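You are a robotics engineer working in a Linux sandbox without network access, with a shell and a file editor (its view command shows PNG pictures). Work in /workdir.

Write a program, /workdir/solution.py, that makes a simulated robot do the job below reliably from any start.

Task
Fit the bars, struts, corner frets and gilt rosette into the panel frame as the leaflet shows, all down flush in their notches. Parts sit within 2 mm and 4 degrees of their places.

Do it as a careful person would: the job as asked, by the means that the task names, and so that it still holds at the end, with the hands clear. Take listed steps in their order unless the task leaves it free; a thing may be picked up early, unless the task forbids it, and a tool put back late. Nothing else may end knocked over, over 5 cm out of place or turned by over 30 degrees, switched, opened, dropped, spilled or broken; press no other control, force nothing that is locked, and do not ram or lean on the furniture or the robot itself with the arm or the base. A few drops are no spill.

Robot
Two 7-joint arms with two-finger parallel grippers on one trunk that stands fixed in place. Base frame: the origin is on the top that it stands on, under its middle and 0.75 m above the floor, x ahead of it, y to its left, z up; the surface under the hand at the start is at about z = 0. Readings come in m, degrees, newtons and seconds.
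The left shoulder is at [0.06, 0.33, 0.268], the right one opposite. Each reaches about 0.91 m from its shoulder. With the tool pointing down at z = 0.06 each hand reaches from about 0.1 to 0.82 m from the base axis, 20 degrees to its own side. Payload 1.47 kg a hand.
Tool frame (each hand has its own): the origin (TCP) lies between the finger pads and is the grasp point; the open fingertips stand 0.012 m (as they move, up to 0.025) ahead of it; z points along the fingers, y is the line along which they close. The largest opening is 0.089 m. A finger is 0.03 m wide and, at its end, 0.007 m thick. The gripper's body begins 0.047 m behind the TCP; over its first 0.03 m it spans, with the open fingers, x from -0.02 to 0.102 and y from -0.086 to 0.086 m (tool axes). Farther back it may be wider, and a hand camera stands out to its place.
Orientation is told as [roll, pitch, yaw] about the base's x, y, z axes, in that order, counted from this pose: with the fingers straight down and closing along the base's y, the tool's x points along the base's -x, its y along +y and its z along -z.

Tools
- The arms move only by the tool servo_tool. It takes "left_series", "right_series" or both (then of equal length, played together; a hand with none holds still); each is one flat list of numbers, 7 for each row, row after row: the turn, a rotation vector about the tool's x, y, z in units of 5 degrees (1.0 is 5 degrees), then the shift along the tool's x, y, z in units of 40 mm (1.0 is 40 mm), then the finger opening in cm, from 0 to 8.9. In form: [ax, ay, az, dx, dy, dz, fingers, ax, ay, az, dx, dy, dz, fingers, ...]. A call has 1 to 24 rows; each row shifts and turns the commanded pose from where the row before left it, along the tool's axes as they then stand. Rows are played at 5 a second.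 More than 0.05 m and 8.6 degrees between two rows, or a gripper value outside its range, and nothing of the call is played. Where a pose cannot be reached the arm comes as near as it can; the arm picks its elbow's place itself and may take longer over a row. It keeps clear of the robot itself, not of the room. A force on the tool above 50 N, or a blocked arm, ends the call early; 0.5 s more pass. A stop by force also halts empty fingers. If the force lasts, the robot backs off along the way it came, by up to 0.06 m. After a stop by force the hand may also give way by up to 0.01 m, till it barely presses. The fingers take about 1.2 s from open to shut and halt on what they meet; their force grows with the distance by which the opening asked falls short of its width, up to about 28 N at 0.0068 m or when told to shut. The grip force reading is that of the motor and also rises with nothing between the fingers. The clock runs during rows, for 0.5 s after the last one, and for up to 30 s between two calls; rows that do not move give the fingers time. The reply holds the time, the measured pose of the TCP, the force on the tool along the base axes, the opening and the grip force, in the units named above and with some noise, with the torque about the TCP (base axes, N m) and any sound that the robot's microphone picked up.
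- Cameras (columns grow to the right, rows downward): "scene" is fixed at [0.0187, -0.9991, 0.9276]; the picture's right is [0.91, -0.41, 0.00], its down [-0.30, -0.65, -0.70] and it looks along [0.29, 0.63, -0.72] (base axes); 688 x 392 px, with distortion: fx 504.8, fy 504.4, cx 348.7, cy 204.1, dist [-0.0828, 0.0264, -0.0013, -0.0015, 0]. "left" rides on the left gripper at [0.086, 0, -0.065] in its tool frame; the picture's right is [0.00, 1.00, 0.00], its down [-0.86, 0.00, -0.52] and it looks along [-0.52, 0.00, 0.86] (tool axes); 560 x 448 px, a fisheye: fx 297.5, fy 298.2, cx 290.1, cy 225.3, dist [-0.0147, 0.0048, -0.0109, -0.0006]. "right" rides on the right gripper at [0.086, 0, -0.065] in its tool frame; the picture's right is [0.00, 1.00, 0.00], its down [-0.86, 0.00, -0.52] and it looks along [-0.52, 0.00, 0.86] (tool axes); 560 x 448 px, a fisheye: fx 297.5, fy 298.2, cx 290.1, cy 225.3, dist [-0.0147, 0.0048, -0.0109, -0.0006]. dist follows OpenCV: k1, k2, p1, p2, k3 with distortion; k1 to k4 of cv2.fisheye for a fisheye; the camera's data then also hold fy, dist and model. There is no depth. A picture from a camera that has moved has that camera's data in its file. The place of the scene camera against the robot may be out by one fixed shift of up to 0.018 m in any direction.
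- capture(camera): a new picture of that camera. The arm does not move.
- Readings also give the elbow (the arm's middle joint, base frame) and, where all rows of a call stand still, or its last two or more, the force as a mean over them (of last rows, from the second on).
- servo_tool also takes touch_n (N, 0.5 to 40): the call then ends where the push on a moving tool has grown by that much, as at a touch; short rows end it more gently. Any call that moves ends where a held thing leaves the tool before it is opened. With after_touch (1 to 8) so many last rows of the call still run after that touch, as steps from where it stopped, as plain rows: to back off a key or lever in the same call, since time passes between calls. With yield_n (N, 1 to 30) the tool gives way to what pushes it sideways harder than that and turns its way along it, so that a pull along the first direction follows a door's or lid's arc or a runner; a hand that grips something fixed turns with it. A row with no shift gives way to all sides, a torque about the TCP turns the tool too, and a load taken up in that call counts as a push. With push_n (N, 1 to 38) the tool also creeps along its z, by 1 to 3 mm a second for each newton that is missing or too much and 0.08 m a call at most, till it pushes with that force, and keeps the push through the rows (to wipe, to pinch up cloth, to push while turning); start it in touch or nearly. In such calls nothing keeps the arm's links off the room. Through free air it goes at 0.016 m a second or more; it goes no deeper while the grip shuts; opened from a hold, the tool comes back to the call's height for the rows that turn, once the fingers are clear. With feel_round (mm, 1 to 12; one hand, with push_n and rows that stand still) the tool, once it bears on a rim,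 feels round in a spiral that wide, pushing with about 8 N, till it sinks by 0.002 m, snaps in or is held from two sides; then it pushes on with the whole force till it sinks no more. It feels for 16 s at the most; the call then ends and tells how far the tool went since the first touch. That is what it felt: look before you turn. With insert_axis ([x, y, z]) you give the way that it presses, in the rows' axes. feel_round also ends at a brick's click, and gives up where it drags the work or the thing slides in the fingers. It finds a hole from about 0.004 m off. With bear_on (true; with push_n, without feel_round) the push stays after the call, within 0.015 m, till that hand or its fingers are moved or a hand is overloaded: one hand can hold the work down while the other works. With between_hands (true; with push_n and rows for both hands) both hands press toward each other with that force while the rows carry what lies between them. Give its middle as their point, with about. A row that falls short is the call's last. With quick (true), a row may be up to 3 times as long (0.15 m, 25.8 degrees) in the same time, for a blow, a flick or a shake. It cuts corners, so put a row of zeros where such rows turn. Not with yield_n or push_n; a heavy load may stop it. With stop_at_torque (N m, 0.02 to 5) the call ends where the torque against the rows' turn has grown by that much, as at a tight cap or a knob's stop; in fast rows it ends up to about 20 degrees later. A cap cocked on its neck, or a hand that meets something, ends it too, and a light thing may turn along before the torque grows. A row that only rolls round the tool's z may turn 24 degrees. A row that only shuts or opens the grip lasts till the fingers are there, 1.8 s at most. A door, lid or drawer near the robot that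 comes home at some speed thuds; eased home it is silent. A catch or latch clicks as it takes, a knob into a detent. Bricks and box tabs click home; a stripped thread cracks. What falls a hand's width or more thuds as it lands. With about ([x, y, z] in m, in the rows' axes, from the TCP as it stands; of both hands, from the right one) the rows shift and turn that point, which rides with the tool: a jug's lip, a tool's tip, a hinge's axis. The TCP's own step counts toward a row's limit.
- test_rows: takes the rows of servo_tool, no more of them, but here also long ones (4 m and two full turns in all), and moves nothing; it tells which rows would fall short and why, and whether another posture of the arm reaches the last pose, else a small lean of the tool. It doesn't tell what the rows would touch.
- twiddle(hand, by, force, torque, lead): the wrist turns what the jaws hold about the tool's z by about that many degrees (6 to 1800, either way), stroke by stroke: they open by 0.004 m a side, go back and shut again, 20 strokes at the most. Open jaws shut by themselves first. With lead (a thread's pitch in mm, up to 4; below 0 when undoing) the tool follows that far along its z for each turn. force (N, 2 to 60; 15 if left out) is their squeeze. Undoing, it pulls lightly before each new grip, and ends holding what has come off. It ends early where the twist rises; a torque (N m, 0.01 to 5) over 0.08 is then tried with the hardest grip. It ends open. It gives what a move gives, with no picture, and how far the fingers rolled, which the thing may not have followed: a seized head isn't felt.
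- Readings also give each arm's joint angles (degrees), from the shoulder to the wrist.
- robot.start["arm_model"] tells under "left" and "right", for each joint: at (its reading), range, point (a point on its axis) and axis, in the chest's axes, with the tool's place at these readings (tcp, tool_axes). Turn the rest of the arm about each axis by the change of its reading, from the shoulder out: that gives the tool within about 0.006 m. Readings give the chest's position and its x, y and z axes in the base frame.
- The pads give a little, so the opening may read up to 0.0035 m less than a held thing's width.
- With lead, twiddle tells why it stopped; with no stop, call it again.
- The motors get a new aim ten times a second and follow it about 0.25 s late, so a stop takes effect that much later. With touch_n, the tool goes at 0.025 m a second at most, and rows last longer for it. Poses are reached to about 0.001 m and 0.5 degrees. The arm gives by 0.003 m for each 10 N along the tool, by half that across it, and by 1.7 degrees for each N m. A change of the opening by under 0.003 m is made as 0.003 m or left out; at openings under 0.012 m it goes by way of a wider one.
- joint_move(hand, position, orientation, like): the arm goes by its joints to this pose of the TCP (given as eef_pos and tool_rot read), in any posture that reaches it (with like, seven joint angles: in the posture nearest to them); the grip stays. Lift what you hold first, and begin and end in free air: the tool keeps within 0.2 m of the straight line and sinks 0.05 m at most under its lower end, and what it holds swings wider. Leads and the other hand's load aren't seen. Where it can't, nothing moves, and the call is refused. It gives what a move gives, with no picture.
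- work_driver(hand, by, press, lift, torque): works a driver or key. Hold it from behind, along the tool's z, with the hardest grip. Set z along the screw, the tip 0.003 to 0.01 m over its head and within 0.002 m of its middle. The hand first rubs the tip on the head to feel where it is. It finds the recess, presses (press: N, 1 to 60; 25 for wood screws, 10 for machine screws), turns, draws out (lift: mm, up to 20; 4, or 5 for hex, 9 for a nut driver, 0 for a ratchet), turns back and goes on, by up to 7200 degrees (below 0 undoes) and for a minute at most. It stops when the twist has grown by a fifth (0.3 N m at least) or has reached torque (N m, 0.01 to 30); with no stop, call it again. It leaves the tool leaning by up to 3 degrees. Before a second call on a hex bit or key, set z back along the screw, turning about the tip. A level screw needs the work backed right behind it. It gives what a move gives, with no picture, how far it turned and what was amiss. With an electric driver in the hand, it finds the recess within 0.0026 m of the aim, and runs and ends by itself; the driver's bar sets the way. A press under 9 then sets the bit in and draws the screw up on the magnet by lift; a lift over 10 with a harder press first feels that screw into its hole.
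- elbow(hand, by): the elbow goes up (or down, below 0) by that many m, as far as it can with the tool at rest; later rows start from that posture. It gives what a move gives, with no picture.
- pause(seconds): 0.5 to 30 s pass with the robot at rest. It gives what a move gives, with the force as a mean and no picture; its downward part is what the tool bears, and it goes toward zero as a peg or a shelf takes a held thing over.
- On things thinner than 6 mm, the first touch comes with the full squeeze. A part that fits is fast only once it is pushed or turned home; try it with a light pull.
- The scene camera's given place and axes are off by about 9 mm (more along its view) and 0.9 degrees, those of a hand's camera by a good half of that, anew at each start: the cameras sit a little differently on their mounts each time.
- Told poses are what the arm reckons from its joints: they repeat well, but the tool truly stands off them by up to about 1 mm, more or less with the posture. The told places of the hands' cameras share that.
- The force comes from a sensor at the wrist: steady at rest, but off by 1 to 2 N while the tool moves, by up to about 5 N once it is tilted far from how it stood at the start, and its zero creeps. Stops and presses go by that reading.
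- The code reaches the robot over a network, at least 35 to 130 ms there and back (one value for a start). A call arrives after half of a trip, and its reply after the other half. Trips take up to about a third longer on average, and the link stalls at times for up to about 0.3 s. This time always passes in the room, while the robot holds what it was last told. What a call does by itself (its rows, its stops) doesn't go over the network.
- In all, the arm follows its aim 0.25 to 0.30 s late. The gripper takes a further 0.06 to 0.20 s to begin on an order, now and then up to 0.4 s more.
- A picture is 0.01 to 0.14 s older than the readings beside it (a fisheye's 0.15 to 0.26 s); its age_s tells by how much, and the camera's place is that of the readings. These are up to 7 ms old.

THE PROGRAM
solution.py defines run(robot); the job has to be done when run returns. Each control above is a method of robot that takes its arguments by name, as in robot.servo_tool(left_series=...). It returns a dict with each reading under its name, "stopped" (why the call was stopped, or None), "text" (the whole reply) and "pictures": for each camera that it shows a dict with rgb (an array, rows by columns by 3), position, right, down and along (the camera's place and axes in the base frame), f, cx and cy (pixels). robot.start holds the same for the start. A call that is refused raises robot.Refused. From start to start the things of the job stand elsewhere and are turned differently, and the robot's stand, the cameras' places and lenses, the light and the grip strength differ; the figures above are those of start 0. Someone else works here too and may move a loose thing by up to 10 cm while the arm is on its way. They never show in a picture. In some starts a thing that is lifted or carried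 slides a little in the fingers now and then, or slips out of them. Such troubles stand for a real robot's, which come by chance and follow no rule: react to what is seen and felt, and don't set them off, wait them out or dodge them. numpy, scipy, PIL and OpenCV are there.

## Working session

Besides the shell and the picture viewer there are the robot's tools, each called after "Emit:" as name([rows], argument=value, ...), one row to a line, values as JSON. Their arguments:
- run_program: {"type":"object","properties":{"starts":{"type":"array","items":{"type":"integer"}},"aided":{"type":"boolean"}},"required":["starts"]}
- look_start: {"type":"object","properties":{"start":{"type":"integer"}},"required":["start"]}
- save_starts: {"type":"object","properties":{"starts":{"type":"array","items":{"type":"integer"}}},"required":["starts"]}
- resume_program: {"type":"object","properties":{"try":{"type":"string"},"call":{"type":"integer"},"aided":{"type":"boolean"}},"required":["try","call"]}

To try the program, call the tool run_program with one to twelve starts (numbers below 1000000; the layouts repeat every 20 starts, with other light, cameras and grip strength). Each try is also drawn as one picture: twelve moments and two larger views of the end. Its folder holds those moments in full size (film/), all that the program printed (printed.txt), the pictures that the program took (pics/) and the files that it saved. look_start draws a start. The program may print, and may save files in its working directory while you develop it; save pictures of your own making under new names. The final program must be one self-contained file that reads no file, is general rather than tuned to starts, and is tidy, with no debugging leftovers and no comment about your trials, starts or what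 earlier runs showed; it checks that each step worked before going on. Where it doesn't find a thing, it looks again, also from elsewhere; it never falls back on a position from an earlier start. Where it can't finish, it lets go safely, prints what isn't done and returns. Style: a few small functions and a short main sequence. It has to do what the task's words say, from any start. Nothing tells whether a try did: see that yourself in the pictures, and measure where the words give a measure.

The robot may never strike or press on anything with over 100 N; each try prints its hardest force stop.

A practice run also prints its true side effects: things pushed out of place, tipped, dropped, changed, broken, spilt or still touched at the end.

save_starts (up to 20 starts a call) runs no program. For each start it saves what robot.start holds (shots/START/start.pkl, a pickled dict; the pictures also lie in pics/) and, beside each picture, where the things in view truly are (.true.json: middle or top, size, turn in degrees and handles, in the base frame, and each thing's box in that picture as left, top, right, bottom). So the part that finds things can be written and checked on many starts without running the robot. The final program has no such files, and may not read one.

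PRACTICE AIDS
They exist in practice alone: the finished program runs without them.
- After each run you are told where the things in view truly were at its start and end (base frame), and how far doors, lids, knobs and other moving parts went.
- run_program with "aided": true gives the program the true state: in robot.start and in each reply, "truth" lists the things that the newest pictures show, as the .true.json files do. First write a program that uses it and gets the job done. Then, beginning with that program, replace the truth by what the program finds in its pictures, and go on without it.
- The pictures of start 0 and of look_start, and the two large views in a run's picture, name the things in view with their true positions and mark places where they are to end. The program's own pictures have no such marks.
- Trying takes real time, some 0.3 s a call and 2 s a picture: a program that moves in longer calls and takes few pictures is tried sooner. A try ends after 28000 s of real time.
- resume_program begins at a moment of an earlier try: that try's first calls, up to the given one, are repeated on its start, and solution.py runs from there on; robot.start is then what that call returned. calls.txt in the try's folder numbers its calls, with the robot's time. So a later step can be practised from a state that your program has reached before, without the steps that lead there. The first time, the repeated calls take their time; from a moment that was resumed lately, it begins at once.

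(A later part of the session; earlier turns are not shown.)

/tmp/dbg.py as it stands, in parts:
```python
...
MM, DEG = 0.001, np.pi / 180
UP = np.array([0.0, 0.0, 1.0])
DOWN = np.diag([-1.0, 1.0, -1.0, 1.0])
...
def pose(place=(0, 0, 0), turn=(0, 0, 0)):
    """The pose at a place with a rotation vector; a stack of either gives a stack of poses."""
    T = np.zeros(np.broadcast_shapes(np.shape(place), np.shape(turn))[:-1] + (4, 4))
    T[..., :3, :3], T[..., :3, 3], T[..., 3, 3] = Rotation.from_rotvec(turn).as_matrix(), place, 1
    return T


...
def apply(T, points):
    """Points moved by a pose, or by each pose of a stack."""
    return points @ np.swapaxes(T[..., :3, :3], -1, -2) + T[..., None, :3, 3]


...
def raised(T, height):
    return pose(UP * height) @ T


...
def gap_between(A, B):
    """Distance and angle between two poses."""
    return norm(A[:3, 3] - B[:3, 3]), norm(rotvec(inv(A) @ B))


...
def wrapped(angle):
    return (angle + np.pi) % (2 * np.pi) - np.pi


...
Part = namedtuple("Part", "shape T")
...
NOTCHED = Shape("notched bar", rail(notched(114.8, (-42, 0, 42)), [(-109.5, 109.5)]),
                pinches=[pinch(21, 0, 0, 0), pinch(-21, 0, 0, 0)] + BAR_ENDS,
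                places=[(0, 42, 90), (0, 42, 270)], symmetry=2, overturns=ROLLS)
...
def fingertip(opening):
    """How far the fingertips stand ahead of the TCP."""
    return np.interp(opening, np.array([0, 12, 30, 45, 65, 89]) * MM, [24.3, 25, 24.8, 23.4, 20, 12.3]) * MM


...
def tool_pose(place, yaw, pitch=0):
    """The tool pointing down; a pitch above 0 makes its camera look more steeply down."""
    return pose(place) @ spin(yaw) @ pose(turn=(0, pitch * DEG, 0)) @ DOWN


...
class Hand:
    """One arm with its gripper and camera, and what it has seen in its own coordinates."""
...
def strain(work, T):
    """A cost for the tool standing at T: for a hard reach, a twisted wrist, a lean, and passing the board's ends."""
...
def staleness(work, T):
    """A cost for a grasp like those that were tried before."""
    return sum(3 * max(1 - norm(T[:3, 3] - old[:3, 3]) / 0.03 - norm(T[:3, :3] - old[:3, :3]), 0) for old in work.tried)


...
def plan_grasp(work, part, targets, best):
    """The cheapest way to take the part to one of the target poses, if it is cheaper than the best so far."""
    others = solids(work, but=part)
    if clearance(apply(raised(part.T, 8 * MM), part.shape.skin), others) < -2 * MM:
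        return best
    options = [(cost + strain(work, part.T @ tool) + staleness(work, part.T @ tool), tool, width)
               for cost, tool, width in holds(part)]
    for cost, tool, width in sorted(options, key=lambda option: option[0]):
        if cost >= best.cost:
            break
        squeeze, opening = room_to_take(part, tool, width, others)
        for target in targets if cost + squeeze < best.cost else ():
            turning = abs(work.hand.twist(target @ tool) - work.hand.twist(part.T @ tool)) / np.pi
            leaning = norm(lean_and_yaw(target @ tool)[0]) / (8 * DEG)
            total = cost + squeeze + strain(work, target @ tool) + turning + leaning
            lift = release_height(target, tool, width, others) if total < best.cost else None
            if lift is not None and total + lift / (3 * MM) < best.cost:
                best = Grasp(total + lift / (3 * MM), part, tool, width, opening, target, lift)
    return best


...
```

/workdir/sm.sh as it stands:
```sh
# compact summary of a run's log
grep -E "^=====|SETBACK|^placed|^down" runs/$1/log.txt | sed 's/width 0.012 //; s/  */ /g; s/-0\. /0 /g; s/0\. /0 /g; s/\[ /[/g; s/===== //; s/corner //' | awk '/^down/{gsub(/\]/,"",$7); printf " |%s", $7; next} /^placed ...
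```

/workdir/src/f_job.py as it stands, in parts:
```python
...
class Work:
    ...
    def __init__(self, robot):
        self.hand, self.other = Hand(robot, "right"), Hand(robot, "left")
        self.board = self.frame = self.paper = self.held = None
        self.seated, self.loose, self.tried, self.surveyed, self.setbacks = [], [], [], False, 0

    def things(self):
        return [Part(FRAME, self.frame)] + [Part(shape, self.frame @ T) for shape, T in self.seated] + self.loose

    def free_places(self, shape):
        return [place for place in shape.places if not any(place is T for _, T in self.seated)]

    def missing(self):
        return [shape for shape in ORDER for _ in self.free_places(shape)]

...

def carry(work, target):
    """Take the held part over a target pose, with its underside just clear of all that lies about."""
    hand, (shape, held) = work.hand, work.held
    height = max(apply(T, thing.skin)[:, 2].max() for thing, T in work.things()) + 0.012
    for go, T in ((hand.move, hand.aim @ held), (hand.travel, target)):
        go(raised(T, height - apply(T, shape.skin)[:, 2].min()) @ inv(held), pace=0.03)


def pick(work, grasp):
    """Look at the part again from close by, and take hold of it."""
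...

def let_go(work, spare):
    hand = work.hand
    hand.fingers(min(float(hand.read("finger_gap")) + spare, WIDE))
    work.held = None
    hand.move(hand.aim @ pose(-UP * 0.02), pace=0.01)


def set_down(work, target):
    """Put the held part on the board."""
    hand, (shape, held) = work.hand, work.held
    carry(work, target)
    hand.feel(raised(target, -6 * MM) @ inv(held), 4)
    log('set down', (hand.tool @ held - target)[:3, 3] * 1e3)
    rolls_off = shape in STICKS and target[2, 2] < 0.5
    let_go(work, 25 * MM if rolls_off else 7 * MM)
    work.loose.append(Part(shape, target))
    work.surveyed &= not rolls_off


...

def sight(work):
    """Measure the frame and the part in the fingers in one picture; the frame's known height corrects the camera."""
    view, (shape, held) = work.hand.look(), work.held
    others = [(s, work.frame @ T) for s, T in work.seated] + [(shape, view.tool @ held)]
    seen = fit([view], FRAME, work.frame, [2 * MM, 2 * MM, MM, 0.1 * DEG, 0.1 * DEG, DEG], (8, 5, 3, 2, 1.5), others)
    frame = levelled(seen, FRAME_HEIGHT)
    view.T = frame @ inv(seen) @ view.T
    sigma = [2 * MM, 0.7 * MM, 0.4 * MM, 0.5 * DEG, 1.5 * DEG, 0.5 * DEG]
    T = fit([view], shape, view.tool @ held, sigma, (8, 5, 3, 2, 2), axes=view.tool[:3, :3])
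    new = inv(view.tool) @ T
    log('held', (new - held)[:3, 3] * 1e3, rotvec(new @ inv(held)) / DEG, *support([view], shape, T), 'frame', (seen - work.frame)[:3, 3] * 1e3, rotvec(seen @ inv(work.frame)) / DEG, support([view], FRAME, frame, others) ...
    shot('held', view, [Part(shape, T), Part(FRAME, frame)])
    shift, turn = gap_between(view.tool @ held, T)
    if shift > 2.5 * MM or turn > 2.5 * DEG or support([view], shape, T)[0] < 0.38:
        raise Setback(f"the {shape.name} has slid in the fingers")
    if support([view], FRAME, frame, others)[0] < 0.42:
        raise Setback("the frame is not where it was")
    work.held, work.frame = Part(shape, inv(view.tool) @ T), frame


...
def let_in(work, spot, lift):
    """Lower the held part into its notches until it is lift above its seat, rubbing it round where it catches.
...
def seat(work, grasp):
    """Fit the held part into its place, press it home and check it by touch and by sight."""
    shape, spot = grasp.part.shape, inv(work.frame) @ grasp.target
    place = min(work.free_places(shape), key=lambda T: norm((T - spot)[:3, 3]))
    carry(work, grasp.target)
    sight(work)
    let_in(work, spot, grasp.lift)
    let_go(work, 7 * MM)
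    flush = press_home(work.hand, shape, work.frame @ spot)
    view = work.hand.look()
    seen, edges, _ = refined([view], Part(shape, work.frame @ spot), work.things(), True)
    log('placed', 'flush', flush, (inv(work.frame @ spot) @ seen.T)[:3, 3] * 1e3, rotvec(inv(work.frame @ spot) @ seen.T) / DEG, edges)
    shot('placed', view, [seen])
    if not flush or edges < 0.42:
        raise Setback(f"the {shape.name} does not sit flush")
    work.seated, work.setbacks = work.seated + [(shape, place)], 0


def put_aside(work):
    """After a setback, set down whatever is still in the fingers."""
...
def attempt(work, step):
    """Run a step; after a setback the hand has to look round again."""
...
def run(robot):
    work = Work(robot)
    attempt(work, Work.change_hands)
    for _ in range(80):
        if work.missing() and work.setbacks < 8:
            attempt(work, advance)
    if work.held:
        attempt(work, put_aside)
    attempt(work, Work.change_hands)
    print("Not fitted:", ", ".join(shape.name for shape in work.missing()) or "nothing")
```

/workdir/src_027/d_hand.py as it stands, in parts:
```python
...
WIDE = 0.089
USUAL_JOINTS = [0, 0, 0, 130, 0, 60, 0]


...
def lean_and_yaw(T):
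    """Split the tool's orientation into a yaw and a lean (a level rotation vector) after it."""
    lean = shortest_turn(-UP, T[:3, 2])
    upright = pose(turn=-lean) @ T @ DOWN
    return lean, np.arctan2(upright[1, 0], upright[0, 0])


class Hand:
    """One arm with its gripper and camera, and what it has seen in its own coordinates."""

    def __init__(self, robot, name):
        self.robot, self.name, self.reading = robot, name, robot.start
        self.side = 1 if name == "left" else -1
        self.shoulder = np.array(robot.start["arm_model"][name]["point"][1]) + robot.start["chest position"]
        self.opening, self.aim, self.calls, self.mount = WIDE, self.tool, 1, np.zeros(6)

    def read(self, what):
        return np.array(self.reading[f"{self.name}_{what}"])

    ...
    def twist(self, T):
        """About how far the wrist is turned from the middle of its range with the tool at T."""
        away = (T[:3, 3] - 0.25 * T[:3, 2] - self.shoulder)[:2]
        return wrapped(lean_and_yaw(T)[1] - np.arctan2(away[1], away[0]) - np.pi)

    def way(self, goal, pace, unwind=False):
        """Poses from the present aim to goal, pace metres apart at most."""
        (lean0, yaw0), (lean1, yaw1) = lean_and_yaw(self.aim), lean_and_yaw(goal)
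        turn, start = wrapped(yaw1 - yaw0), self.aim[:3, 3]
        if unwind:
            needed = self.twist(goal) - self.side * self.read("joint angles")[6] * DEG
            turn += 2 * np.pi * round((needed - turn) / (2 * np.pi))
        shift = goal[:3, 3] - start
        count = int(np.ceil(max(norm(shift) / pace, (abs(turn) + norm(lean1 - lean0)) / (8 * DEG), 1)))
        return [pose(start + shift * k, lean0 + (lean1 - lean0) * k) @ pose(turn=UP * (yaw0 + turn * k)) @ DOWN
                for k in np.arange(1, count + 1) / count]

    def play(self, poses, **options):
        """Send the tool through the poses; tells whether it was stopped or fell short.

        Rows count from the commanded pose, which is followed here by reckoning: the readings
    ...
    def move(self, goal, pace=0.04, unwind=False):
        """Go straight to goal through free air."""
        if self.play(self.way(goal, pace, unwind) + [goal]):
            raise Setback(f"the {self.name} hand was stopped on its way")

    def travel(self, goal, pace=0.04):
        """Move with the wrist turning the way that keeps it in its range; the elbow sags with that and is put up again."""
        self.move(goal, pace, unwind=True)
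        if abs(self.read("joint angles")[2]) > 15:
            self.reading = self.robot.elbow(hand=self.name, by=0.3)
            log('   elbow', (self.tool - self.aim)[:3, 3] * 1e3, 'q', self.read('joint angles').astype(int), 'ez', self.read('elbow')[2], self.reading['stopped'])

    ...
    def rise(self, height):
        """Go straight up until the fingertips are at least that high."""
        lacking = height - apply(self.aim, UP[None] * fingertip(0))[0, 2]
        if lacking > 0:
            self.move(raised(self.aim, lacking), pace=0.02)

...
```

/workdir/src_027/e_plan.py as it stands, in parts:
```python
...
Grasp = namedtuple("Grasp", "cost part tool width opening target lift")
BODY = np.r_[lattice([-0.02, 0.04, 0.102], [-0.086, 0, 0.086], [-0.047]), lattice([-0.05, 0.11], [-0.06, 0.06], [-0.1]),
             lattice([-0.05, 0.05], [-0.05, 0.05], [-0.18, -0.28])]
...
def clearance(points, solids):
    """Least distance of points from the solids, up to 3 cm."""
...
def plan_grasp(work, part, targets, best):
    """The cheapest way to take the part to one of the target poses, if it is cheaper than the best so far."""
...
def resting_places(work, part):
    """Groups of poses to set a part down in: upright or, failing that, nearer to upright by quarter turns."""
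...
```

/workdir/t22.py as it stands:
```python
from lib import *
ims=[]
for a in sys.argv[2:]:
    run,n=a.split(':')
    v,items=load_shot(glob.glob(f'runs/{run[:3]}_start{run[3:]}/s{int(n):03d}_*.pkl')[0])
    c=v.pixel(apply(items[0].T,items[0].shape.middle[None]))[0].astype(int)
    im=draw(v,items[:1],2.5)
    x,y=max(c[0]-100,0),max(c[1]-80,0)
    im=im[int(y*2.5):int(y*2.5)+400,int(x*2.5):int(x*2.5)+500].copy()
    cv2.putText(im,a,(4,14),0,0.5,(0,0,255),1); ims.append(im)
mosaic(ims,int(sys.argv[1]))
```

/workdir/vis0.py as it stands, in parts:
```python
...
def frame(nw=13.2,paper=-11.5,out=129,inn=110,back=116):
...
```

```bash
cd /workdir; python3 - <<'E'
import re
d=open('/workdir/src/d_hand.py').read(); e=open('/workdir/src/e_plan.py').read(); f=open('/workdir/src/f_job.py').read()
body=re.search(r'BODY = np.r_.*?\n.*?\n',e).group(0)
e=e.replace(body,'')
d=d.replace('USUAL_JOINTS = [0, 0, 0, 130, 0, 60, 0]\n','USUAL_JOINTS = [0, 0, 0, 130, 0, 60, 0]\n'+body)
old=re.search(r'    def way\(self.*?\n\n',d,re.S).group(0)
new='''    def way(self, goal, pace, unwind=False):
        """Poses from the present aim to goal, pace metres apart at most; gripper and load don't dip as they turn."""
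        (lean0, yaw0), (lean1, yaw1) = lean_and_yaw(self.aim), lean_and_yaw(goal)
        turn, start = wrapped(yaw1 - yaw0), self.aim[:3, 3]
        if unwind:
            needed = self.twist(goal) - self.side * self.read("joint angles")[6] * DEG
            turn += 2 * np.pi * round((needed - turn) / (2 * np.pi))
        shift = goal[:3, 3] - start
        count = int(np.ceil(max(norm(shift) / pace, (abs(turn) + norm(lean1 - lean0)) / (8 * DEG), 1)))
        share = np.linspace(0, 1, count + 1)[:, None]
        poses = pose(start + shift * share, lean0 + (lean1 - lean0) * share) @ pose(turn=UP * (yaw0 + turn * share)) @ DOWN
        lows = self.lowest(poses)
        return [raised(T, max(min(lows[0], lows[-1]) - low, 0)) for T, low in zip(poses[1:], lows[1:])]

'''
d=d.replace(old,'''    def lowest(self, T):
        """Height of the lowest point of the gripper and its load with the tool at T."""
        load = apply(self.held.T, self.held.shape.skin) if self.held else UP[None] * fingertip(0)
        return apply(T, np.r_[BODY, load])[..., 2].min(-1)

'''+new)
d=d.replace('''        self.opening, self.aim, self.calls, self.mount = WIDE, self.tool, 1, np.zeros(6)
''','''        self.opening, self.aim, self.calls, self.mount, self.held = WIDE, self.tool, 1, np.zeros(6), None
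''')
d=d.replace('''"""One arm with its gripper and camera, and what it has seen in its own coordinates."""''','''"""One arm with its gripper and camera, and the part that it holds, posed in the tool frame."""''')
d=d.replace('''        """Go straight up until the fingertips are at least that high."""
        lacking = height - apply(self.aim, UP[None] * fingertip(0))[0, 2]
''','''        """Go straight up until all of the gripper and its load is at least that high."""
        lacking = height - self.lowest(self.aim)
''')
old=re.search(r'def carry.*?\n\n\n',f,re.S).group(0)
f=f.replace(old,'''def carry(work, target):
    """Take the held part over a target pose, just clear of all that lies about."""
    hand, goal = work.hand, target @ inv(work.hand.held.T)
    height = max(apply(T, shape.skin)[:, 2].max() for shape, T in work.things()) + 0.012
    hand.move(raised(hand.aim, height - hand.lowest(hand.aim)), pace=0.03)
    hand.travel(raised(goal, height - hand.lowest(goal)), pace=0.03)


''')
f=f.replace("self.board = self.frame = self.paper = self.held = None","self.board = self.frame = self.paper = None")
f=f.replace("work.held","work.hand.held")
open('/workdir/src/d_hand.py','w').write(d); open('/workdir/src/e_plan.py','w').write(e); open('/workdir/src/f_job.py','w').write(f)
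E
grep -n "work.hand.held" src/f_job.py
```

```text
93:    hand, goal = work.hand, target @ inv(work.hand.held.T)
119:    work.hand.held = Part(part.shape, inv(hand.tool) @ seen.T)
121:        work.hand.held = None
129:    work.hand.held = None
135:    hand, (shape, held) = work.hand, work.hand.held
158:    view, (shape, held) = work.hand.look(), work.hand.held
173:    work.hand.held, work.frame = Part(shape, inv(view.tool) @ T), frame
194:        hand.move(raised(work.frame @ spot, 0.023) @ inv(work.hand.held.T), pace=0.01)
196:        seat = work.frame @ spot @ inv(work.hand.held.T)
201:            log('down', 'lift', lift * 1e3, 'at', (inv(work.frame @ spot) @ hand.tool @ work.hand.held.T)[:3, 3] * 1e3)
207:    raise Setback(f"the {work.hand.held.shape.name} does not go in")
253:    hand, (shape, held) = work.hand, work.hand.held
255:        work.hand.held = None
266:    if work.hand.held:
306:    if work.hand.held:
```

```bash
cd /workdir; python3 - <<'E'
e=open('/workdir/src/e_plan.py').read(); f=open('/workdir/src/f_job.py').read()
def rep(s,a,b,n=1):
    assert s.count(a)>=1,a
    return s.replace(a,b)
f=rep(f,"    work.hand.held = Part(part.shape","    hand.held = Part(part.shape")
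f=rep(f,"work.hand.held = None","hand.held = None")
f=rep(f,"inv(work.hand.held.T), pace","inv(hand.held.T), pace")
f=rep(f,"spot @ inv(work.hand.held.T)","spot @ inv(hand.held.T)")
f=rep(f,"{work.hand.held.shape.name}","{hand.held.shape.name}")
f=rep(f,"""    sight(work)
    let_in(work, spot, grasp.lift)
""","""    sight(work)
    work.tried.append(grasp.target @ grasp.tool)
    let_in(work, spot, grasp.lift)
""")
f=rep(f,"""def let_go(work, spare):
    hand = work.hand
""","""def let_go(hand, spare):
""")
f=rep(f,"let_go(work, 25","let_go(hand, 25"); f=rep(f,"let_go(work, 7","let_go(work.hand, 7")
f=rep(f,"""    for _ in range(80):
        if work.missing() and work.setbacks < 8:
            attempt(work, advance)
    if work.hand.held:
        attempt(work, put_aside)
""","""    for step in range(95):
        if work.hand.held:
            attempt(work, put_aside)
        elif work.missing() and work.setbacks < 10 and step < 90:
            attempt(work, advance)
""")
f=rep(f,"""    if work.hand.held:
        return put_aside(work)
""","")
e=rep(e,"""            total = cost + squeeze + strain(work, target @ tool) + turning + leaning
""","""            total = cost + squeeze + strain(work, target @ tool) + staleness(work, target @ tool) + turning + leaning
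""")
e=rep(e,'"""A cost for a grasp like those that were tried before."""','"""A cost for a pose of the tool like those that were tried before."""')
open('/workdir/src/e_plan.py','w').write(e); open('/workdir/src/f_job.py','w').write(f)
E
sh mk.sh; cp solution.py /tmp/dbg.py; cp good_027.py solution.py; python3 -m pyflakes /tmp/dbg.py 2>&1 | head
cat > t33.py <<'E'
from lib import *
class R: pass
r=R(); r.start=pickle.load(open('shots/5/start.pkl','rb')); h=Hand(r,'right')
rng=np.random.default_rng(0); worst=0; lift=0
for k in range(400):
    a,b=[tool_pose((rng.uniform(.2,.6),rng.uniform(-.5,.1),rng.uniform(.07,.28)),rng.uniform(0,360),rng.uniform(-60,60)) for _ in range(2)]
    h.aim=a; h.held=Part(NOTCHED,pose((0.02,0,0.02))) if k%2 else None
    W=[a]+h.way(b,0.04,True)
    worst=max(worst,max(norm((p-q)[:3,3]) for p,q in zip(W,W[1:]))); assert norm(W[-1]-b)<1e-6
    assert max(gap_between(p,q)[1] for p,q in zip(W,W[1:]))<8.6*DEG
print(worst)
E
python3 t33.py
```

```text
1211 solution.py
python3.13: No module named pyflakes
0.03996189458543327
```

```bash
cd /workdir; sed -i 's/work\.held/work.hand.held/g' exp9.txt; sed -i 's/^P_BAR, P_SMALL = .*/P_BAR, P_SMALL = 0.2, 0.5/' exp9.txt; cat /tmp/dbg.py exp9.txt > solution.py; cp /tmp/dbg.py dbg_030.py; sync
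```

```text
(no output)
```

Emit:
run_program(starts=[16,1,10,5,13,7], aided=true)

```text
start 16: the program ran to its end; ended at 1600 s after 820 calls; force stops 0; side effects: none; picture: runs/030_start16/film.png
truly, at the start (base frame, m): notched bar middle [0.398, 0.109, 0.021], turned 0.0 degrees; notched bar middle [0.398, 0.209, 0.021], turned 1.0 degrees; bridging bar middle [0.388, 0.159, 0.021], turned -1.0 degrees; bridging bar middle [0.408, 0.259, 0.021], turned 0.0 degrees; short strut middle [0.493, -0.256, 0.021], turned 2.0 degrees; short strut middle [0.493, -0.306, 0.021], turned -2.0 degrees; short strut middle [0.498, -0.338, 0.021], turned -173.0 degrees; short strut middle [0.458, -0.443, 0.021], turned -47.0 degrees; corner fret middle [0.388, -0.266, 0.021], turned -90.0 degrees; corner fret middle [0.388, -0.346, 0.021], turned 180.0 degrees; corner fret middle [0.365, -0.44, 0.021], turned -31.0 degrees; corner fret middle [0.296, -0.238, 0.021], turned -18.0 degrees; gilt rosette middle [0.251, -0.379, 0.028], turned 4.0 degrees; lattice panel leaflet middle [0.666, -0.056, 0.133], turned -91.0 degrees; panel frame middle [0.388, -0.076, 0.023], turned -90.0 degrees; green work board middle [0.388, -0.076, 0.006], turned -90.0 degrees
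truly, at the end (base frame, m): notched bar middle [0.43, -0.075, 0.025], turned -90.0 degrees; notched bar middle [0.346, -0.075, 0.025], turned -90.0 degrees; bridging bar middle [0.388, -0.033, 0.025], turned 0.0 degrees; bridging bar middle [0.388, -0.117, 0.025], turned 0.0 degrees; short strut middle [0.467, -0.075, 0.025], turned 0.0 degrees; short strut middle [0.308, -0.075, 0.025], turned 0.0 degrees; short strut middle [0.387, 0.004, 0.025], turned -90.0 degrees; short strut middle [0.388, -0.154, 0.025], turned -90.0 degrees; corner fret middle [0.482, -0.169, 0.025], turned -90.0 degrees; corner fret middle [0.293, -0.169, 0.025], turned 180.0 degrees; corner fret middle [0.293, 0.019, 0.025], turned 90.0 degrees; corner fret middle [0.482, 0.019, 0.025], turned 0.0 degrees; gilt rosette middle [0.388, -0.075, 0.032], turned 90.0 degrees; paper cup middle [0.29, -0.62, 0.075], turned -105.0 degrees; sip flap middle [0.388, -0.638, 0.018], turned to 0.0 degrees (shut 0.0, open 184.0); cup lid middle [0.415, -0.645, 0.009], turned -105.0 degrees
truly, parts that move: sip flap turns from 0 (shut) to 184 (open) degrees: 0 at the start, 0 to 0 on the way, 0 at the end
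Looking again: staged drop.
Looking again: staged drop.
Looking again: the fingers met something.
Looking again: the left hand finds no strut to take.
Looking again: staged drop.
Looking again: staged drop.
Looking again: staged drop.
Looking again: staged drop.
Not fitted: nothing

start 1: the program ran to its end; ended at 1093 s after 589 calls; force stops 0; side effects: none; picture: runs/030_start1/film.png
truly, at the start (base frame, m): notched bar middle [0.398, 0.209, 0.021], turned 0.0 degrees; notched bar middle [0.398, 0.309, 0.021], turned 1.0 degrees; bridging bar middle [0.388, 0.259, 0.021], turned -1.0 degrees; bridging bar middle [0.408, 0.359, 0.021], turned 0.0 degrees; short strut middle [0.493, -0.156, 0.021], turned 2.0 degrees; short strut middle [0.493, -0.206, 0.021], turned -2.0 degrees; short strut middle [0.383, -0.308, 0.021], turned 62.0 degrees; short strut middle [0.458, -0.304, 0.021], turned 25.0 degrees; corner fret middle [0.565, -0.343, 0.017], turned 86.0 degrees; corner fret middle [0.388, -0.246, 0.021], turned 180.0 degrees; corner fret middle [0.363, -0.151, 0.021], turned -13.0 degrees; corner fret middle [0.272, -0.159, 0.021], turned -34.0 degrees; gilt rosette middle [0.233, -0.33, 0.028], turned 46.0 degrees; panel frame middle [0.388, 0.024, 0.023], turned -90.0 degrees; green work board middle [0.388, 0.024, 0.006], turned -90.0 degrees; lattice panel leaflet middle [0.66, 0.01, 0.133], turned -90.0 degrees
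truly, at the end (base frame, m): notched bar middle [0.429, 0.025, 0.025], turned -90.0 degrees; notched bar middle [0.346, 0.025, 0.025], turned -90.0 degrees; bridging bar middle [0.387, 0.067, 0.025], turned 0.0 degrees; bridging bar middle [0.388, -0.017, 0.025], turned 0.0 degrees; short strut middle [0.467, 0.025, 0.025], turned 0.0 degrees; short strut middle [0.308, 0.025, 0.025], turned 0.0 degrees; short strut middle [0.388, -0.054, 0.025], turned 90.0 degrees; short strut middle [0.388, 0.104, 0.025], turned 90.0 degrees; corner fret middle [0.294, 0.119, 0.025], turned 90.0 degrees; corner fret middle [0.294, -0.069, 0.025], turned -180.0 degrees; corner fret middle [0.482, 0.119, 0.025], turned 1.0 degrees; corner fret middle [0.482, -0.069, 0.025], turned -90.0 degrees; gilt rosette middle [0.387, 0.025, 0.032], turned 90.0 degrees; paper cup middle [0.29, -0.52, 0.075], turned -105.0 degrees; sip flap middle [0.388, -0.538, 0.018], turned to 0.0 degrees (shut 0.0, open 184.0); cup lid middle [0.415, -0.545, 0.009], turned -105.0 degrees
truly, parts that move: sip flap turns from 0 (shut) to 184 (open) degrees: 0 at the start, 0 to 0 on the way, 0 at the end
Looking again: the left hand finds no strut to take.
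Looking again: staged drop.
Looking again: staged drop.
Looking again: staged drop.
Looking again: staged drop.
Not fitted: nothing

start 10: the program ran to its end; ended at 1462 s after 773 calls; force stops 0; side effects: none; picture: runs/030_start10/film.png
truly, at the start (base frame, m): notched bar middle [0.398, 0.159, 0.021], turned 0.0 degrees; notched bar middle [0.398, 0.259, 0.021], turned 1.0 degrees; bridging bar middle [0.388, 0.209, 0.021], turned -1.0 degrees; bridging bar middle [0.408, 0.309, 0.021], turned 0.0 degrees; short strut middle [0.446, -0.186, 0.021], turned -19.0 degrees; short strut middle [0.466, -0.4, 0.021], turned 71.0 degrees; short strut middle [0.485, -0.264, 0.021], turned 73.0 degrees; short strut middle [0.493, -0.356, 0.021], turned -2.0 degrees; corner fret middle [0.388, -0.216, 0.021], turned -90.0 degrees; corner fret middle [0.378, -0.315, 0.021], turned 113.0 degrees; corner fret middle [0.391, -0.429, 0.009], turned 40.0 degrees; corner fret middle [0.231, -0.204, 0.021], turned -119.0 degrees; gilt rosette middle [0.238, -0.344, 0.028], turned 29.0 degrees; panel frame middle [0.388, -0.026, 0.023], turned -90.0 degrees; green work board middle [0.388, -0.026, 0.006], turned -90.0 degrees; lattice panel leaflet middle [0.664, -0.054, 0.133], turned -91.0 degrees
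truly, at the end (base frame, m): notched bar middle [0.429, -0.026, 0.025], turned -90.0 degrees; notched bar middle [0.345, -0.026, 0.025], turned -90.0 degrees; bridging bar middle [0.387, 0.016, 0.025], turned 0.0 degrees; bridging bar middle [0.387, -0.068, 0.025], turned 0.0 degrees; short strut middle [0.308, -0.026, 0.025], turned 0.0 degrees; short strut middle [0.387, -0.105, 0.025], turned 90.0 degrees; short strut middle [0.387, 0.053, 0.025], turned 90.0 degrees; short strut middle [0.467, -0.026, 0.025], turned 1.0 degrees; corner fret middle [0.482, -0.12, 0.025], turned -90.0 degrees; corner fret middle [0.294, -0.12, 0.025], turned -180.0 degrees; corner fret middle [0.481, 0.069, 0.025], turned 0.0 degrees; corner fret middle [0.293, 0.068, 0.025], turned 90.0 degrees; gilt rosette middle [0.387, -0.026, 0.032], turned 90.0 degrees; paper cup middle [0.29, -0.57, 0.075], turned -105.0 degrees; sip flap middle [0.388, -0.588, 0.018], turned to 0.0 degrees (shut 0.0, open 184.0); cup lid middle [0.415, -0.595, 0.009], turned -105.0 degrees
truly, parts that move: sip flap turns from 0 (shut) to 184 (open) degrees: 0 at the start, 0 to 0 on the way, 0 at the end
Looking again: the left hand was stopped on its way.
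Looking again: the left hand finds no strut to take.
Looking again: staged drop.
Looking again: staged drop.
Looking again: staged drop.
Looking again: staged drop.
Looking again: staged drop.
Not fitted: nothing

start 5: the program ran to its end; ended at 1084 s after 629 calls; force stops 0; side effects: none; picture: runs/030_start5/film.png
truly, at the start (base frame, m): notched bar middle [0.398, 0.209, 0.021], turned 0.0 degrees; notched bar middle [0.398, 0.309, 0.021], turned 1.0 degrees; bridging bar middle [0.388, 0.259, 0.021], turned -1.0 degrees; bridging bar middle [0.408, 0.359, 0.021], turned 0.0 degrees; short strut middle [0.493, -0.156, 0.021], turned 2.0 degrees; short strut middle [0.465, -0.282, 0.021], turned -7.0 degrees; short strut middle [0.493, -0.256, 0.021], turned 2.0 degrees; short strut middle [0.46, -0.342, 0.021], turned -103.0 degrees; corner fret middle [0.312, -0.149, 0.021], turned 57.0 degrees; corner fret middle [0.388, -0.246, 0.021], turned 180.0 degrees; corner fret middle [0.37, -0.344, 0.021], turned -160.0 degrees; corner fret middle [0.238, -0.223, 0.021], turned -127.0 degrees; gilt rosette middle [0.256, -0.332, 0.028], turned 165.0 degrees; panel frame middle [0.388, 0.024, 0.023], turned -90.0 degrees; green work board middle [0.388, 0.024, 0.006], turned -90.0 degrees; lattice panel leaflet middle [0.672, -0.005, 0.133], turned -90.0 degrees
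truly, at the end (base frame, m): notched bar middle [0.431, 0.025, 0.025], turned -90.0 degrees; notched bar middle [0.346, 0.025, 0.025], turned -90.0 degrees; bridging bar middle [0.388, 0.067, 0.025], turned 0.0 degrees; bridging bar middle [0.389, -0.017, 0.025], turned 0.0 degrees; short strut middle [0.467, 0.025, 0.025], turned 0.0 degrees; short strut middle [0.309, 0.025, 0.025], turned 0.0 degrees; short strut middle [0.388, 0.104, 0.025], turned 90.0 degrees; short strut middle [0.388, -0.055, 0.025], turned -90.0 degrees; corner fret middle [0.294, 0.119, 0.025], turned 90.0 degrees; corner fret middle [0.294, -0.07, 0.025], turned 180.0 degrees; corner fret middle [0.482, -0.069, 0.025], turned -91.0 degrees; corner fret middle [0.482, 0.119, 0.025], turned 0.0 degrees; gilt rosette middle [0.389, 0.025, 0.032], turned -180.0 degrees; paper cup middle [0.29, -0.52, 0.075], turned -105.0 degrees; sip flap middle [0.388, -0.538, 0.018], turned to 0.0 degrees (shut 0.0, open 184.0); cup lid middle [0.415, -0.545, 0.009], turned -105.0 degrees
truly, parts that move: sip flap turns from 0 (shut) to 184 (open) degrees: 0 at the start, 0 to 0 on the way, 0 at the end
Looking again: the left hand finds no strut to take.
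Looking again: staged drop.
Looking again: staged drop.
Looking again: staged drop.
Looking again: the right hand finds no rosette to take.
Looking again: the left hand finds no rosette to take.
Not fitted: nothing

start 13: the program ran to its end; ended at 2596 s after 1269 calls; force stops 0; side effects: none; picture: runs/030_start13/film.png
truly, at the start (base frame, m): notched bar middle [0.348, 0.159, 0.021], turned 0.0 degrees; notched bar middle [0.348, 0.259, 0.021], turned 1.0 degrees; bridging bar middle [0.338, 0.209, 0.021], turned -1.0 degrees; bridging bar middle [0.358, 0.309, 0.021], turned 0.0 degrees; short strut middle [0.443, -0.206, 0.021], turned 2.0 degrees; short strut middle [0.443, -0.256, 0.021], turned -2.0 degrees; short strut middle [0.455, -0.282, 0.021], turned -172.0 degrees; short strut middle [0.402, -0.359, 0.021], turned 33.0 degrees; corner fret middle [0.338, -0.216, 0.021], turned -90.0 degrees; corner fret middle [0.329, -0.389, 0.021], turned -174.0 degrees; corner fret middle [0.494, -0.404, 0.021], turned -93.0 degrees; corner fret middle [0.227, -0.244, 0.021], turned -20.0 degrees; gilt rosette middle [0.19, -0.367, 0.028], turned 141.0 degrees; lattice panel leaflet middle [0.617, -0.056, 0.133], turned -92.0 degrees; panel frame middle [0.338, -0.026, 0.023], turned -90.0 degrees; green work board middle [0.338, -0.026, 0.006], turned -90.0 degrees
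truly, at the end (base frame, m): notched bar middle [0.381, -0.024, 0.025], turned -90.0 degrees; notched bar middle [0.297, -0.025, 0.025], turned -90.0 degrees; bridging bar middle [0.339, 0.017, 0.025], turned 0.0 degrees; bridging bar middle [0.339, -0.067, 0.025], turned 0.0 degrees; short strut middle [0.418, -0.024, 0.025], turned 0.0 degrees; short strut middle [0.26, -0.025, 0.025], turned 0.0 degrees; short strut middle [0.34, -0.104, 0.025], turned -90.0 degrees; short strut middle [0.339, 0.054, 0.025], turned 90.0 degrees; corner fret middle [0.433, -0.119, 0.025], turned -89.0 degrees; corner fret middle [0.245, -0.119, 0.025], turned -180.0 degrees; corner fret middle [0.244, 0.069, 0.025], turned 90.0 degrees; corner fret middle [0.433, 0.07, 0.025], turned 0.0 degrees; gilt rosette middle [0.34, -0.024, 0.032], turned -180.0 degrees; paper cup middle [0.24, -0.57, 0.075], turned -105.0 degrees; sip flap middle [0.338, -0.588, 0.018], turned to 0.0 degrees (shut 0.0, open 184.0); cup lid middle [0.365, -0.595, 0.009], turned -105.0 degrees
truly, parts that move: sip flap turns from 0 (shut) to 184 (open) degrees: 0 at the start, 0 to 0 on the way, 0 at the end
Looking again: staged drop.
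Looking again: the left hand finds no strut to take.
Looking again: the fingers missed the strut.
Looking again: staged drop.
Looking again: staged drop.
Looking again: staged drop.
Looking again: the right hand finds no strut to take.
Looking again: the left hand finds no corner fret to take.
Looking again: staged drop.
Looking again: staged drop.
Looking again: the corner fret has slid in the fingers.
Looking again: the corner fret has slid in the fingers.
Looking again: the corner fret has slid in the fingers.
Looking again: the corner fret has slid in the fingers.
Looking again: staged drop.
Looking again: staged drop.
Not fitted: nothing

start 7: the program ran to its end; ended at 1202 s after 624 calls; force stops 0; side effects: none; picture: runs/030_start7/film.png
truly, at the start (base frame, m): notched bar middle [0.398, 0.109, 0.021], turned 0.0 degrees; notched bar middle [0.425, 0.239, 0.021], turned 176.0 degrees; bridging bar middle [0.388, 0.159, 0.021], turned -1.0 degrees; bridging bar middle [0.408, 0.259, 0.021], turned 0.0 degrees; short strut middle [0.455, -0.261, 0.021], turned 177.0 degrees; short strut middle [0.493, -0.306, 0.021], turned -2.0 degrees; short strut middle [0.533, -0.361, 0.021], turned 61.0 degrees; short strut middle [0.457, -0.43, 0.021], turned -5.0 degrees; corner fret middle [0.388, -0.266, 0.021], turned -90.0 degrees; corner fret middle [0.392, -0.314, 0.021], turned 10.0 degrees; corner fret middle [0.314, -0.47, 0.02], turned 39.0 degrees; corner fret middle [0.318, -0.266, 0.021], turned 90.0 degrees; gilt rosette middle [0.233, -0.319, 0.028], turned -102.0 degrees; panel frame middle [0.388, -0.076, 0.023], turned -90.0 degrees; green work board middle [0.388, -0.076, 0.006], turned -90.0 degrees; lattice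 panel leaflet middle [0.669, -0.106, 0.133], turned -90.0 degrees
truly, at the end (base frame, m): notched bar middle [0.346, -0.075, 0.025], turned -90.0 degrees; notched bar middle [0.431, -0.075, 0.025], turned 90.0 degrees; bridging bar middle [0.389, -0.033, 0.025], turned 0.0 degrees; bridging bar middle [0.389, -0.117, 0.025], turned 0.0 degrees; short strut middle [0.31, -0.075, 0.025], turned 0.0 degrees; short strut middle [0.467, -0.075, 0.025], turned 0.0 degrees; short strut middle [0.388, -0.155, 0.025], turned 90.0 degrees; short strut middle [0.388, 0.004, 0.025], turned 90.0 degrees; corner fret middle [0.483, -0.17, 0.025], turned -90.0 degrees; corner fret middle [0.482, 0.019, 0.025], turned -1.0 degrees; corner fret middle [0.294, -0.169, 0.025], turned 180.0 degrees; corner fret middle [0.294, 0.019, 0.025], turned 89.0 degrees; gilt rosette middle [0.389, -0.075, 0.032], turned -90.0 degrees; paper cup middle [0.29, -0.62, 0.075], turned -105.0 degrees; sip flap middle [0.388, -0.638, 0.018], turned to 0.0 degrees (shut 0.0, open 184.0); cup lid middle [0.415, -0.645, 0.009], turned -105.0 degrees
truly, parts that move: sip flap turns from 0 (shut) to 184 (open) degrees: 0 at the start, 0 to 0 on the way, 0 at the end
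Looking again: staged drop.
Looking again: the left hand finds no strut to take.
Looking again: staged drop.
Looking again: staged drop.
Not fitted: nothing
```

```bash
cd /workdir; cp good_027.py solution.py; sync
```

```text
(no output)
```

```bash
cd /workdir; sh sm.sh 030_start13 | cut -c1-160 | tail -24; echo; grep -B2 "has slid" runs/030_start13/log.txt | grep -v "^--" | sed 's/  */ /g' | cut -c1-150; grep "^pick corner" runs/030_start13/log.txt | sed 's/  */ /g' | cut -c1-130 | tail -11
```

```text
SETBACK the fret has slid in the fingers 1596.2
fret seat cost 6.539 open 0.024 lift 0.005 tips [23.5 0 4.5] [0 0 -1.] at [329.36 -232.83 21. ] [0 0 1.] t 1661.2
SETBACK the fret has slid in the fingers 1704.3
fret seat cost 6.618 open 0.024 lift 0.005 tips [0 23.5 4.5] [0 0 -1.] at [329.7 -232.22 21. ] [0 0 1.] t 1764.9
SETBACK the fret has slid in the fingers 1809.2
fret seat cost 8.944 open 0.024 lift 0.005 tips [23.5 0 4.5] [0 0 -1.] at [322.69 -238.26 21. ] [0 0 1.] t 1870.0
SETBACK the fret has slid in the fingers 1917.3
fret seat cost 10.033 open 0.024 lift 0.005 tips [23.5 0 4.5] [0 0 -1.] at [330.45 -231.83 21. ] [0 0 1.] t 1980.7 |16.07 |7.61 |5.09 => True
fret SHIFT cost 26.966 open 0.024 lift 0.002 tips [21.69 0 3.66] [-0.91 0 -0.42] at [409.75 -93.92 22.58] [1. 0 -0.] t 2057.3
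fret SHIFT cost -0.192 open 0.024 lift 0.0 tips [23.5 0 -5. ] [0 0 -1.] at [350.63 -248.52 21. ] [0 0 1.] t 2106.3
fret SHIFT cost -0.192 open 0.024 lift 0.0 tips [0 23.5 -5. ] [0 0 -1.] at [350.63 -248.52 21. ] [0 0 1.] t 2130.3
fret SHIFT cost 0.308 open 0.024 lift 0.0 tips [23.5 0 -5. ] [0 0 -1.] at [350.63 -248.52 21. ] [0 0 1.] t 2155.9
fret seat cost 11.138 open 0.024 lift 0.005 tips [27.85 0 2.69] [0.42 0 -0.91] at [350.63 -248.52 21. ] [0 0 1.] t 2181.2
DROP fret 0.54 [66.33 -143.94 47.19] [26.4 3.32 -160.15]
SETBACK staged drop 2204.8
fret SHIFT cost -0.134 open 0.024 lift 0.0 tips [0 23.5 -5. ] [0 0 -1.] at [406.8 -169.16 21. ] [0 0 1.] t 2255.4
fret SHIFT cost -0.192 open 0.024 lift 0.0 tips [23.5 0 -5. ] [0 0 -1.] at [350.51 -241.99 21. ] [0 0 1.] t 2289.0
fret SHIFT cost -0.192 open 0.024 lift 0.0 tips [0 23.5 -5. ] [0 0 -1.] at [350.51 -241.99 21. ] [0 0 1.] t 2314.0
fret SHIFT cost 0.771 open 0.024 lift 0.0 tips [23.5 0 -5. ] [0 0 -1.] at [350.51 -241.99 21. ] [0 0 1.] t 2338.4
fret seat cost 11.32 open 0.024 lift 0.005 tips [27.85 0 2.69] [0.42 0 -0.91] at [350.51 -241.99 21. ] [0 0 1.] t 2364.2 |7.94 |5.34 => True
rosette seat cost 8.703 width 0.037 open 0.049 lift 0.0 tips [-7.32 -7.32 9.35] [-0.3 -0.3 -0.91] at [190.63 -368.11 21. ] [0 0 1.] t 2
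DROP rosette 0.9 [-15.63 -35.62 30.16] [0.3 -0.49 -4.07]
SETBACK staged drop 2432.9
rosette seat cost 2.206 width 0.037 open 0.049 lift 0.0 tips [0 0 11.] [0 0 -1.] at [321.72 -60.81 42.61] [0 0 1.] t 2484.5 |7.34 |3.74 |-0.26 => True

held [-2.1 -0.26 -0.07] [-0.05 0.11 0.05] 0.215 61 frame [ 0.19 -1.2 -0.33] [0.01 0.01 0.19] 0.581
 shot 197 held
SETBACK the corner fret has slid in the fingers 1596.2
held [-0.42 0.03 -0.01] [ 0.01 0.09 -0.01] 0.179 28 frame [-0.66 -0.16 -0.75] [ 0.01 -0.01 0.15] 0.611
 shot 212 held
SETBACK the corner fret has slid in the fingers 1704.3
held [2.24 0.04 0.08] [ 0.01 -0.79 -0. ] 0.265 31 frame [-0.13 0.11 -0.09] [-0.02 -0. 0.09] 0.651
 shot 227 held
SETBACK the corner fret has slid in the fingers 1809.2
held [0.56 0.07 0.01] [ 0. 0.06 -0. ] 0.158 62 frame [ 0.45 -1.11 -0.18] [-0. -0. 0.15] 0.584
 shot 242 held
SETBACK the corner fret has slid in the fingers 1917.3
pick corner fret moved [-1. 0.42 0. ] [0. 0. 0.74] 0.65 109 [(0.68, 40), (0.63, 69)]
pick corner fret moved [-0.39 -0.25 0.04] [-0.59 0.71 1.45] 0.654 108 [(0.65, 49), (0.66, 59)]
pick corner fret moved [ 1.27 2.93 -0. ] [0. 0. 4.02] 0.653 103 [(0.71, 45), (0.61, 58)]
pick corner fret moved [ 0.04 -0.53 0. ] [-0. 0. 0.48] 0.665 112 [(0.66, 64), (0.68, 48)]
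pick corner fret moved [ 0.6 -0.15 -0. ] [-0. -0. 0.08] 0.615 90 [(0.56, 38), (0.66, 52)]
pick corner fret moved [ 0.72 -1.35 -0. ] [ 0. -0. -0.37] 0.634 93 [(0.67, 45), (0.6, 48)]
pick corner fret moved [ 0.27 -0.36 0. ] [-0. 0. -0.51] 0.647 80 [(0.6, 42), (0.7, 38)]
pick corner fret moved [-0.11 -0.51 -0. ] [0. 0. 0.52] 0.696 104 [(0.72, 45), (0.68, 59)]
pick corner fret moved [0.46 0.15 0. ] [-0. 0. 0.33] 0.746 112 [(0.74, 64), (0.75, 48)]
pick corner fret moved [-0.2 -0.22 0. ] [-0. -0. 0.04] 0.555 93 [(0.42, 38), (0.65, 55)]
pick corner fret moved [-0.07 -0.91 -0. ] [0. 0. 0.91] 0.667 94 [(0.7, 45), (0.64, 49)]
```

```bash
cd /workdir; python3 t22.py 3 03013:197 03013:212 03013:227 03013:242 03013:257 03013:196; python3 -c "
import cv2; im=cv2.imread('/workdir/v/t.png'); cv2.imwrite('/workdir/v/t.png',cv2.resize(im,None,fx=0.8,fy=0.8,interpolation=cv2.INTER_AREA))"
```

```text
(no output)
```

View /workdir/v/t.png

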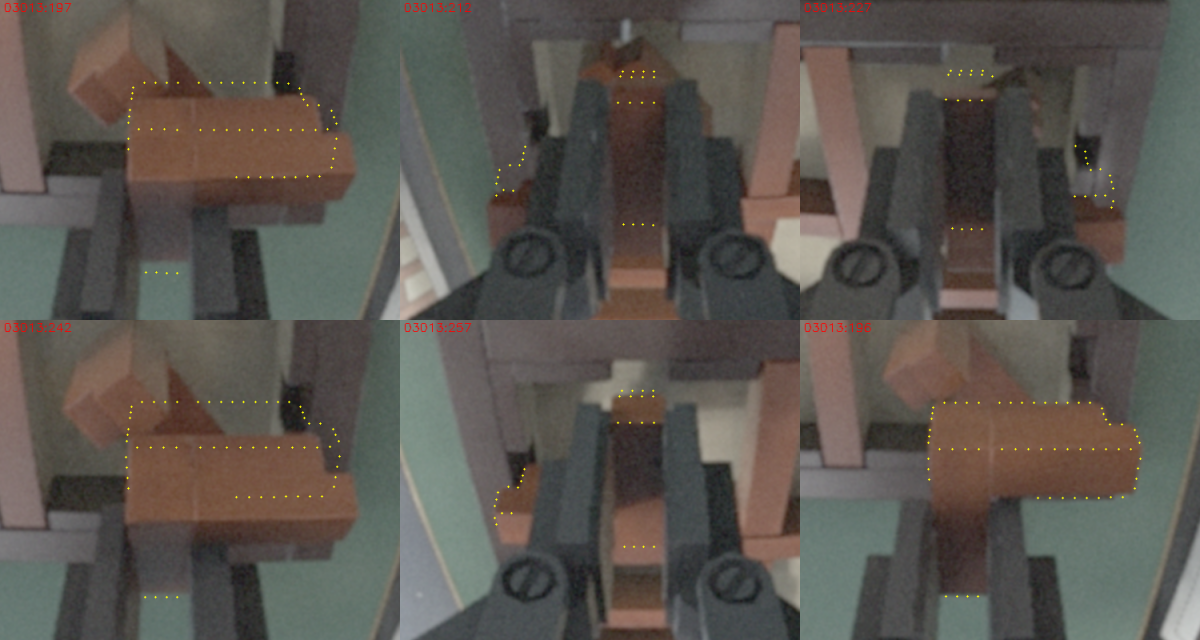

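```bash
cd /workdir; python3 - <<'E'
import re
e=open('/workdir/src/e_plan.py').read()
old=re.search(r'def plan_next.*?\n\n\n',e,re.S).group(0)
e=e.replace(old,'''def bars_the_way(work, shape, seat):
    """The loose parts that lie in or over a seat."""
    shaft = apply(pose(np.outer((0, 0.015, 0.03), UP)) @ seat, shape.skin).reshape(-1, 3)
    return [part for part in work.loose if clearance(shaft, [(part.shape.boxes, part.T)]) < MM]


def plan_next(work, shape):
    """The best grasp to seat a part of this shape; failing a good one, to shift such a part or one in its way."""
    best, parts = Grasp(80, *[None] * 6), [part for part in work.loose if part.shape is shape]
    seats = [work.frame @ place @ twin for place in work.free_places(shape) for twin in shape.twins]
    barred = [bars_the_way(work, shape, seat) for seat in seats]
    for part in parts:
        free = [seat for seat, others in zip(seats, barred) if all(other is part for other in others)]
        best = plan_grasp(work, part, free, best) if free else best
    to_seat, best = best, best._replace(cost=best.cost - 10)
    near = [other for other in work.loose if other.shape is not shape
            and clearance(apply(other.T, other.shape.skin), [(shape.boxes, part.T) for part in parts]) < 0.015]
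    for group in (min(barred, key=len), parts, near):
        for part in group if best.part is to_seat.part and best.cost > 0 else ():
            for spots in resting_places(work, part):
                best = plan_grasp(work, part, spots, best)
                if best.part:
                    break
    return (to_seat, True) if best.target is to_seat.target else (best, False)


''').replace('bars_the_way','in_the_way')
open('/workdir/src/e_plan.py','w').write(e)
E
sh sm.sh 030_start5 | tail -7 | cut -c1-150; echo; grep "found" runs/030_start5/log.txt | tail -4; sh sm.sh 030_start13 | grep -B3 -A2 "right hand finds\|missed" | cut -c1-150
```

```text
fret seat cost 7.663 open 0.024 lift 0.005 tips [0 23.5 4.5] [0 0 -1.] at [235.72 -201.35 21. ] [0 0 1.] t 706.4 |7.87 |4.55 => True
rosette seat cost 5.787 width 0.037 open 0.049 lift 0.0 tips [-5.8 -5.8 10.1] [-0.15 -0.15 -0.98] at [256.73 -331.16 21. ] [0 0 1.] t 7
DROP rosette 0.9 [-13.8 -36.53 30.02] [0 -0.1 -1.47]
SETBACK staged drop 766.1
SETBACK the right hand finds no rosette to take 203.4
SETBACK the left hand finds no rosette to take 848.0
rosette seat cost 2.181 width 0.037 open 0.049 lift 0.0 tips [0 0 11.] [0 0 -1.] at [375.89 -11.62 42.89] [0 -0.01 1. ] t 974.5 |16.15 |7.96 |-0.05 =>

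   found rosette [ 256.73 -331.16   21.  ] [-0.  0.  1.] 0.681
   found strut [375.88 -16.83  43.29] [-0.   -0.02  1.  ] 0.442
   found strut [375.64  -8.05  42.74] [-0.01 -0.01  1.  ] 0.448
   found rosette [375.89 -11.62  42.89] [ 0.   -0.01  1.  ] 0.647
bridging bar seat cost 0.424 open 0.024 lift 0.0 tips [14.98 0 -5. ] [0 0 -1.] at [338.04 -38.78 33.32] [0 -0.01 1. ] t 256.1 |6.14 |-0.68 => True
SETBACK the left hand finds no strut to take 8.2
strut seat cost 0.122 open 0.024 lift 0.0 tips [0 0 -5.] [0 0 -1.] at [402.15 -359.21 21. ] [0 0 1.] t 374.1
SETBACK the fingers missed the strut 401.8
strut seat cost 0.793 open 0.024 lift 0.0 tips [0 0 -5.] [0 0 -1.] at [442.97 -205.89 21. ] [0 0 1.] t 452.4 |15.62 |15.12 |7.82 |4.92 => True
strut seat cost 4.319 open 0.024 lift 0.0 tips [12.5 0 -5. ] [0 0 -1.] at [445.79 -321.44 21. ] [0 0 1.] t 513.0
--
strut seat cost 2.929 open 0.024 lift 0.0 tips [-12.5 0 -5. ] [0 0 -1.] at [455.34 -281.77 21. ] [0 0 1.] t 771.1
DROP strut 0.93 [12.04 -95.81 38.97] [0.01 0 81.8 ]
SETBACK staged drop 785.7
SETBACK the right hand finds no strut to take 326.7
strut SHIFT cost 12.15 width 0.018 open 0.03 lift 0.0 tips [6.88 -1.28 0 ] [-0.18 -0.98 0 ] at [330.65 -121.09 35.51] [0.38 0.92 -0.02]
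strut seat cost 22.707 open 0.024 lift 0.0 tips [-12.5 0 4.5] [0 0 -1.] at [257.24 377.88 9. ] [0 0 1.] t 1027.8 |16.27 |8.62 |-0.02 => True
```

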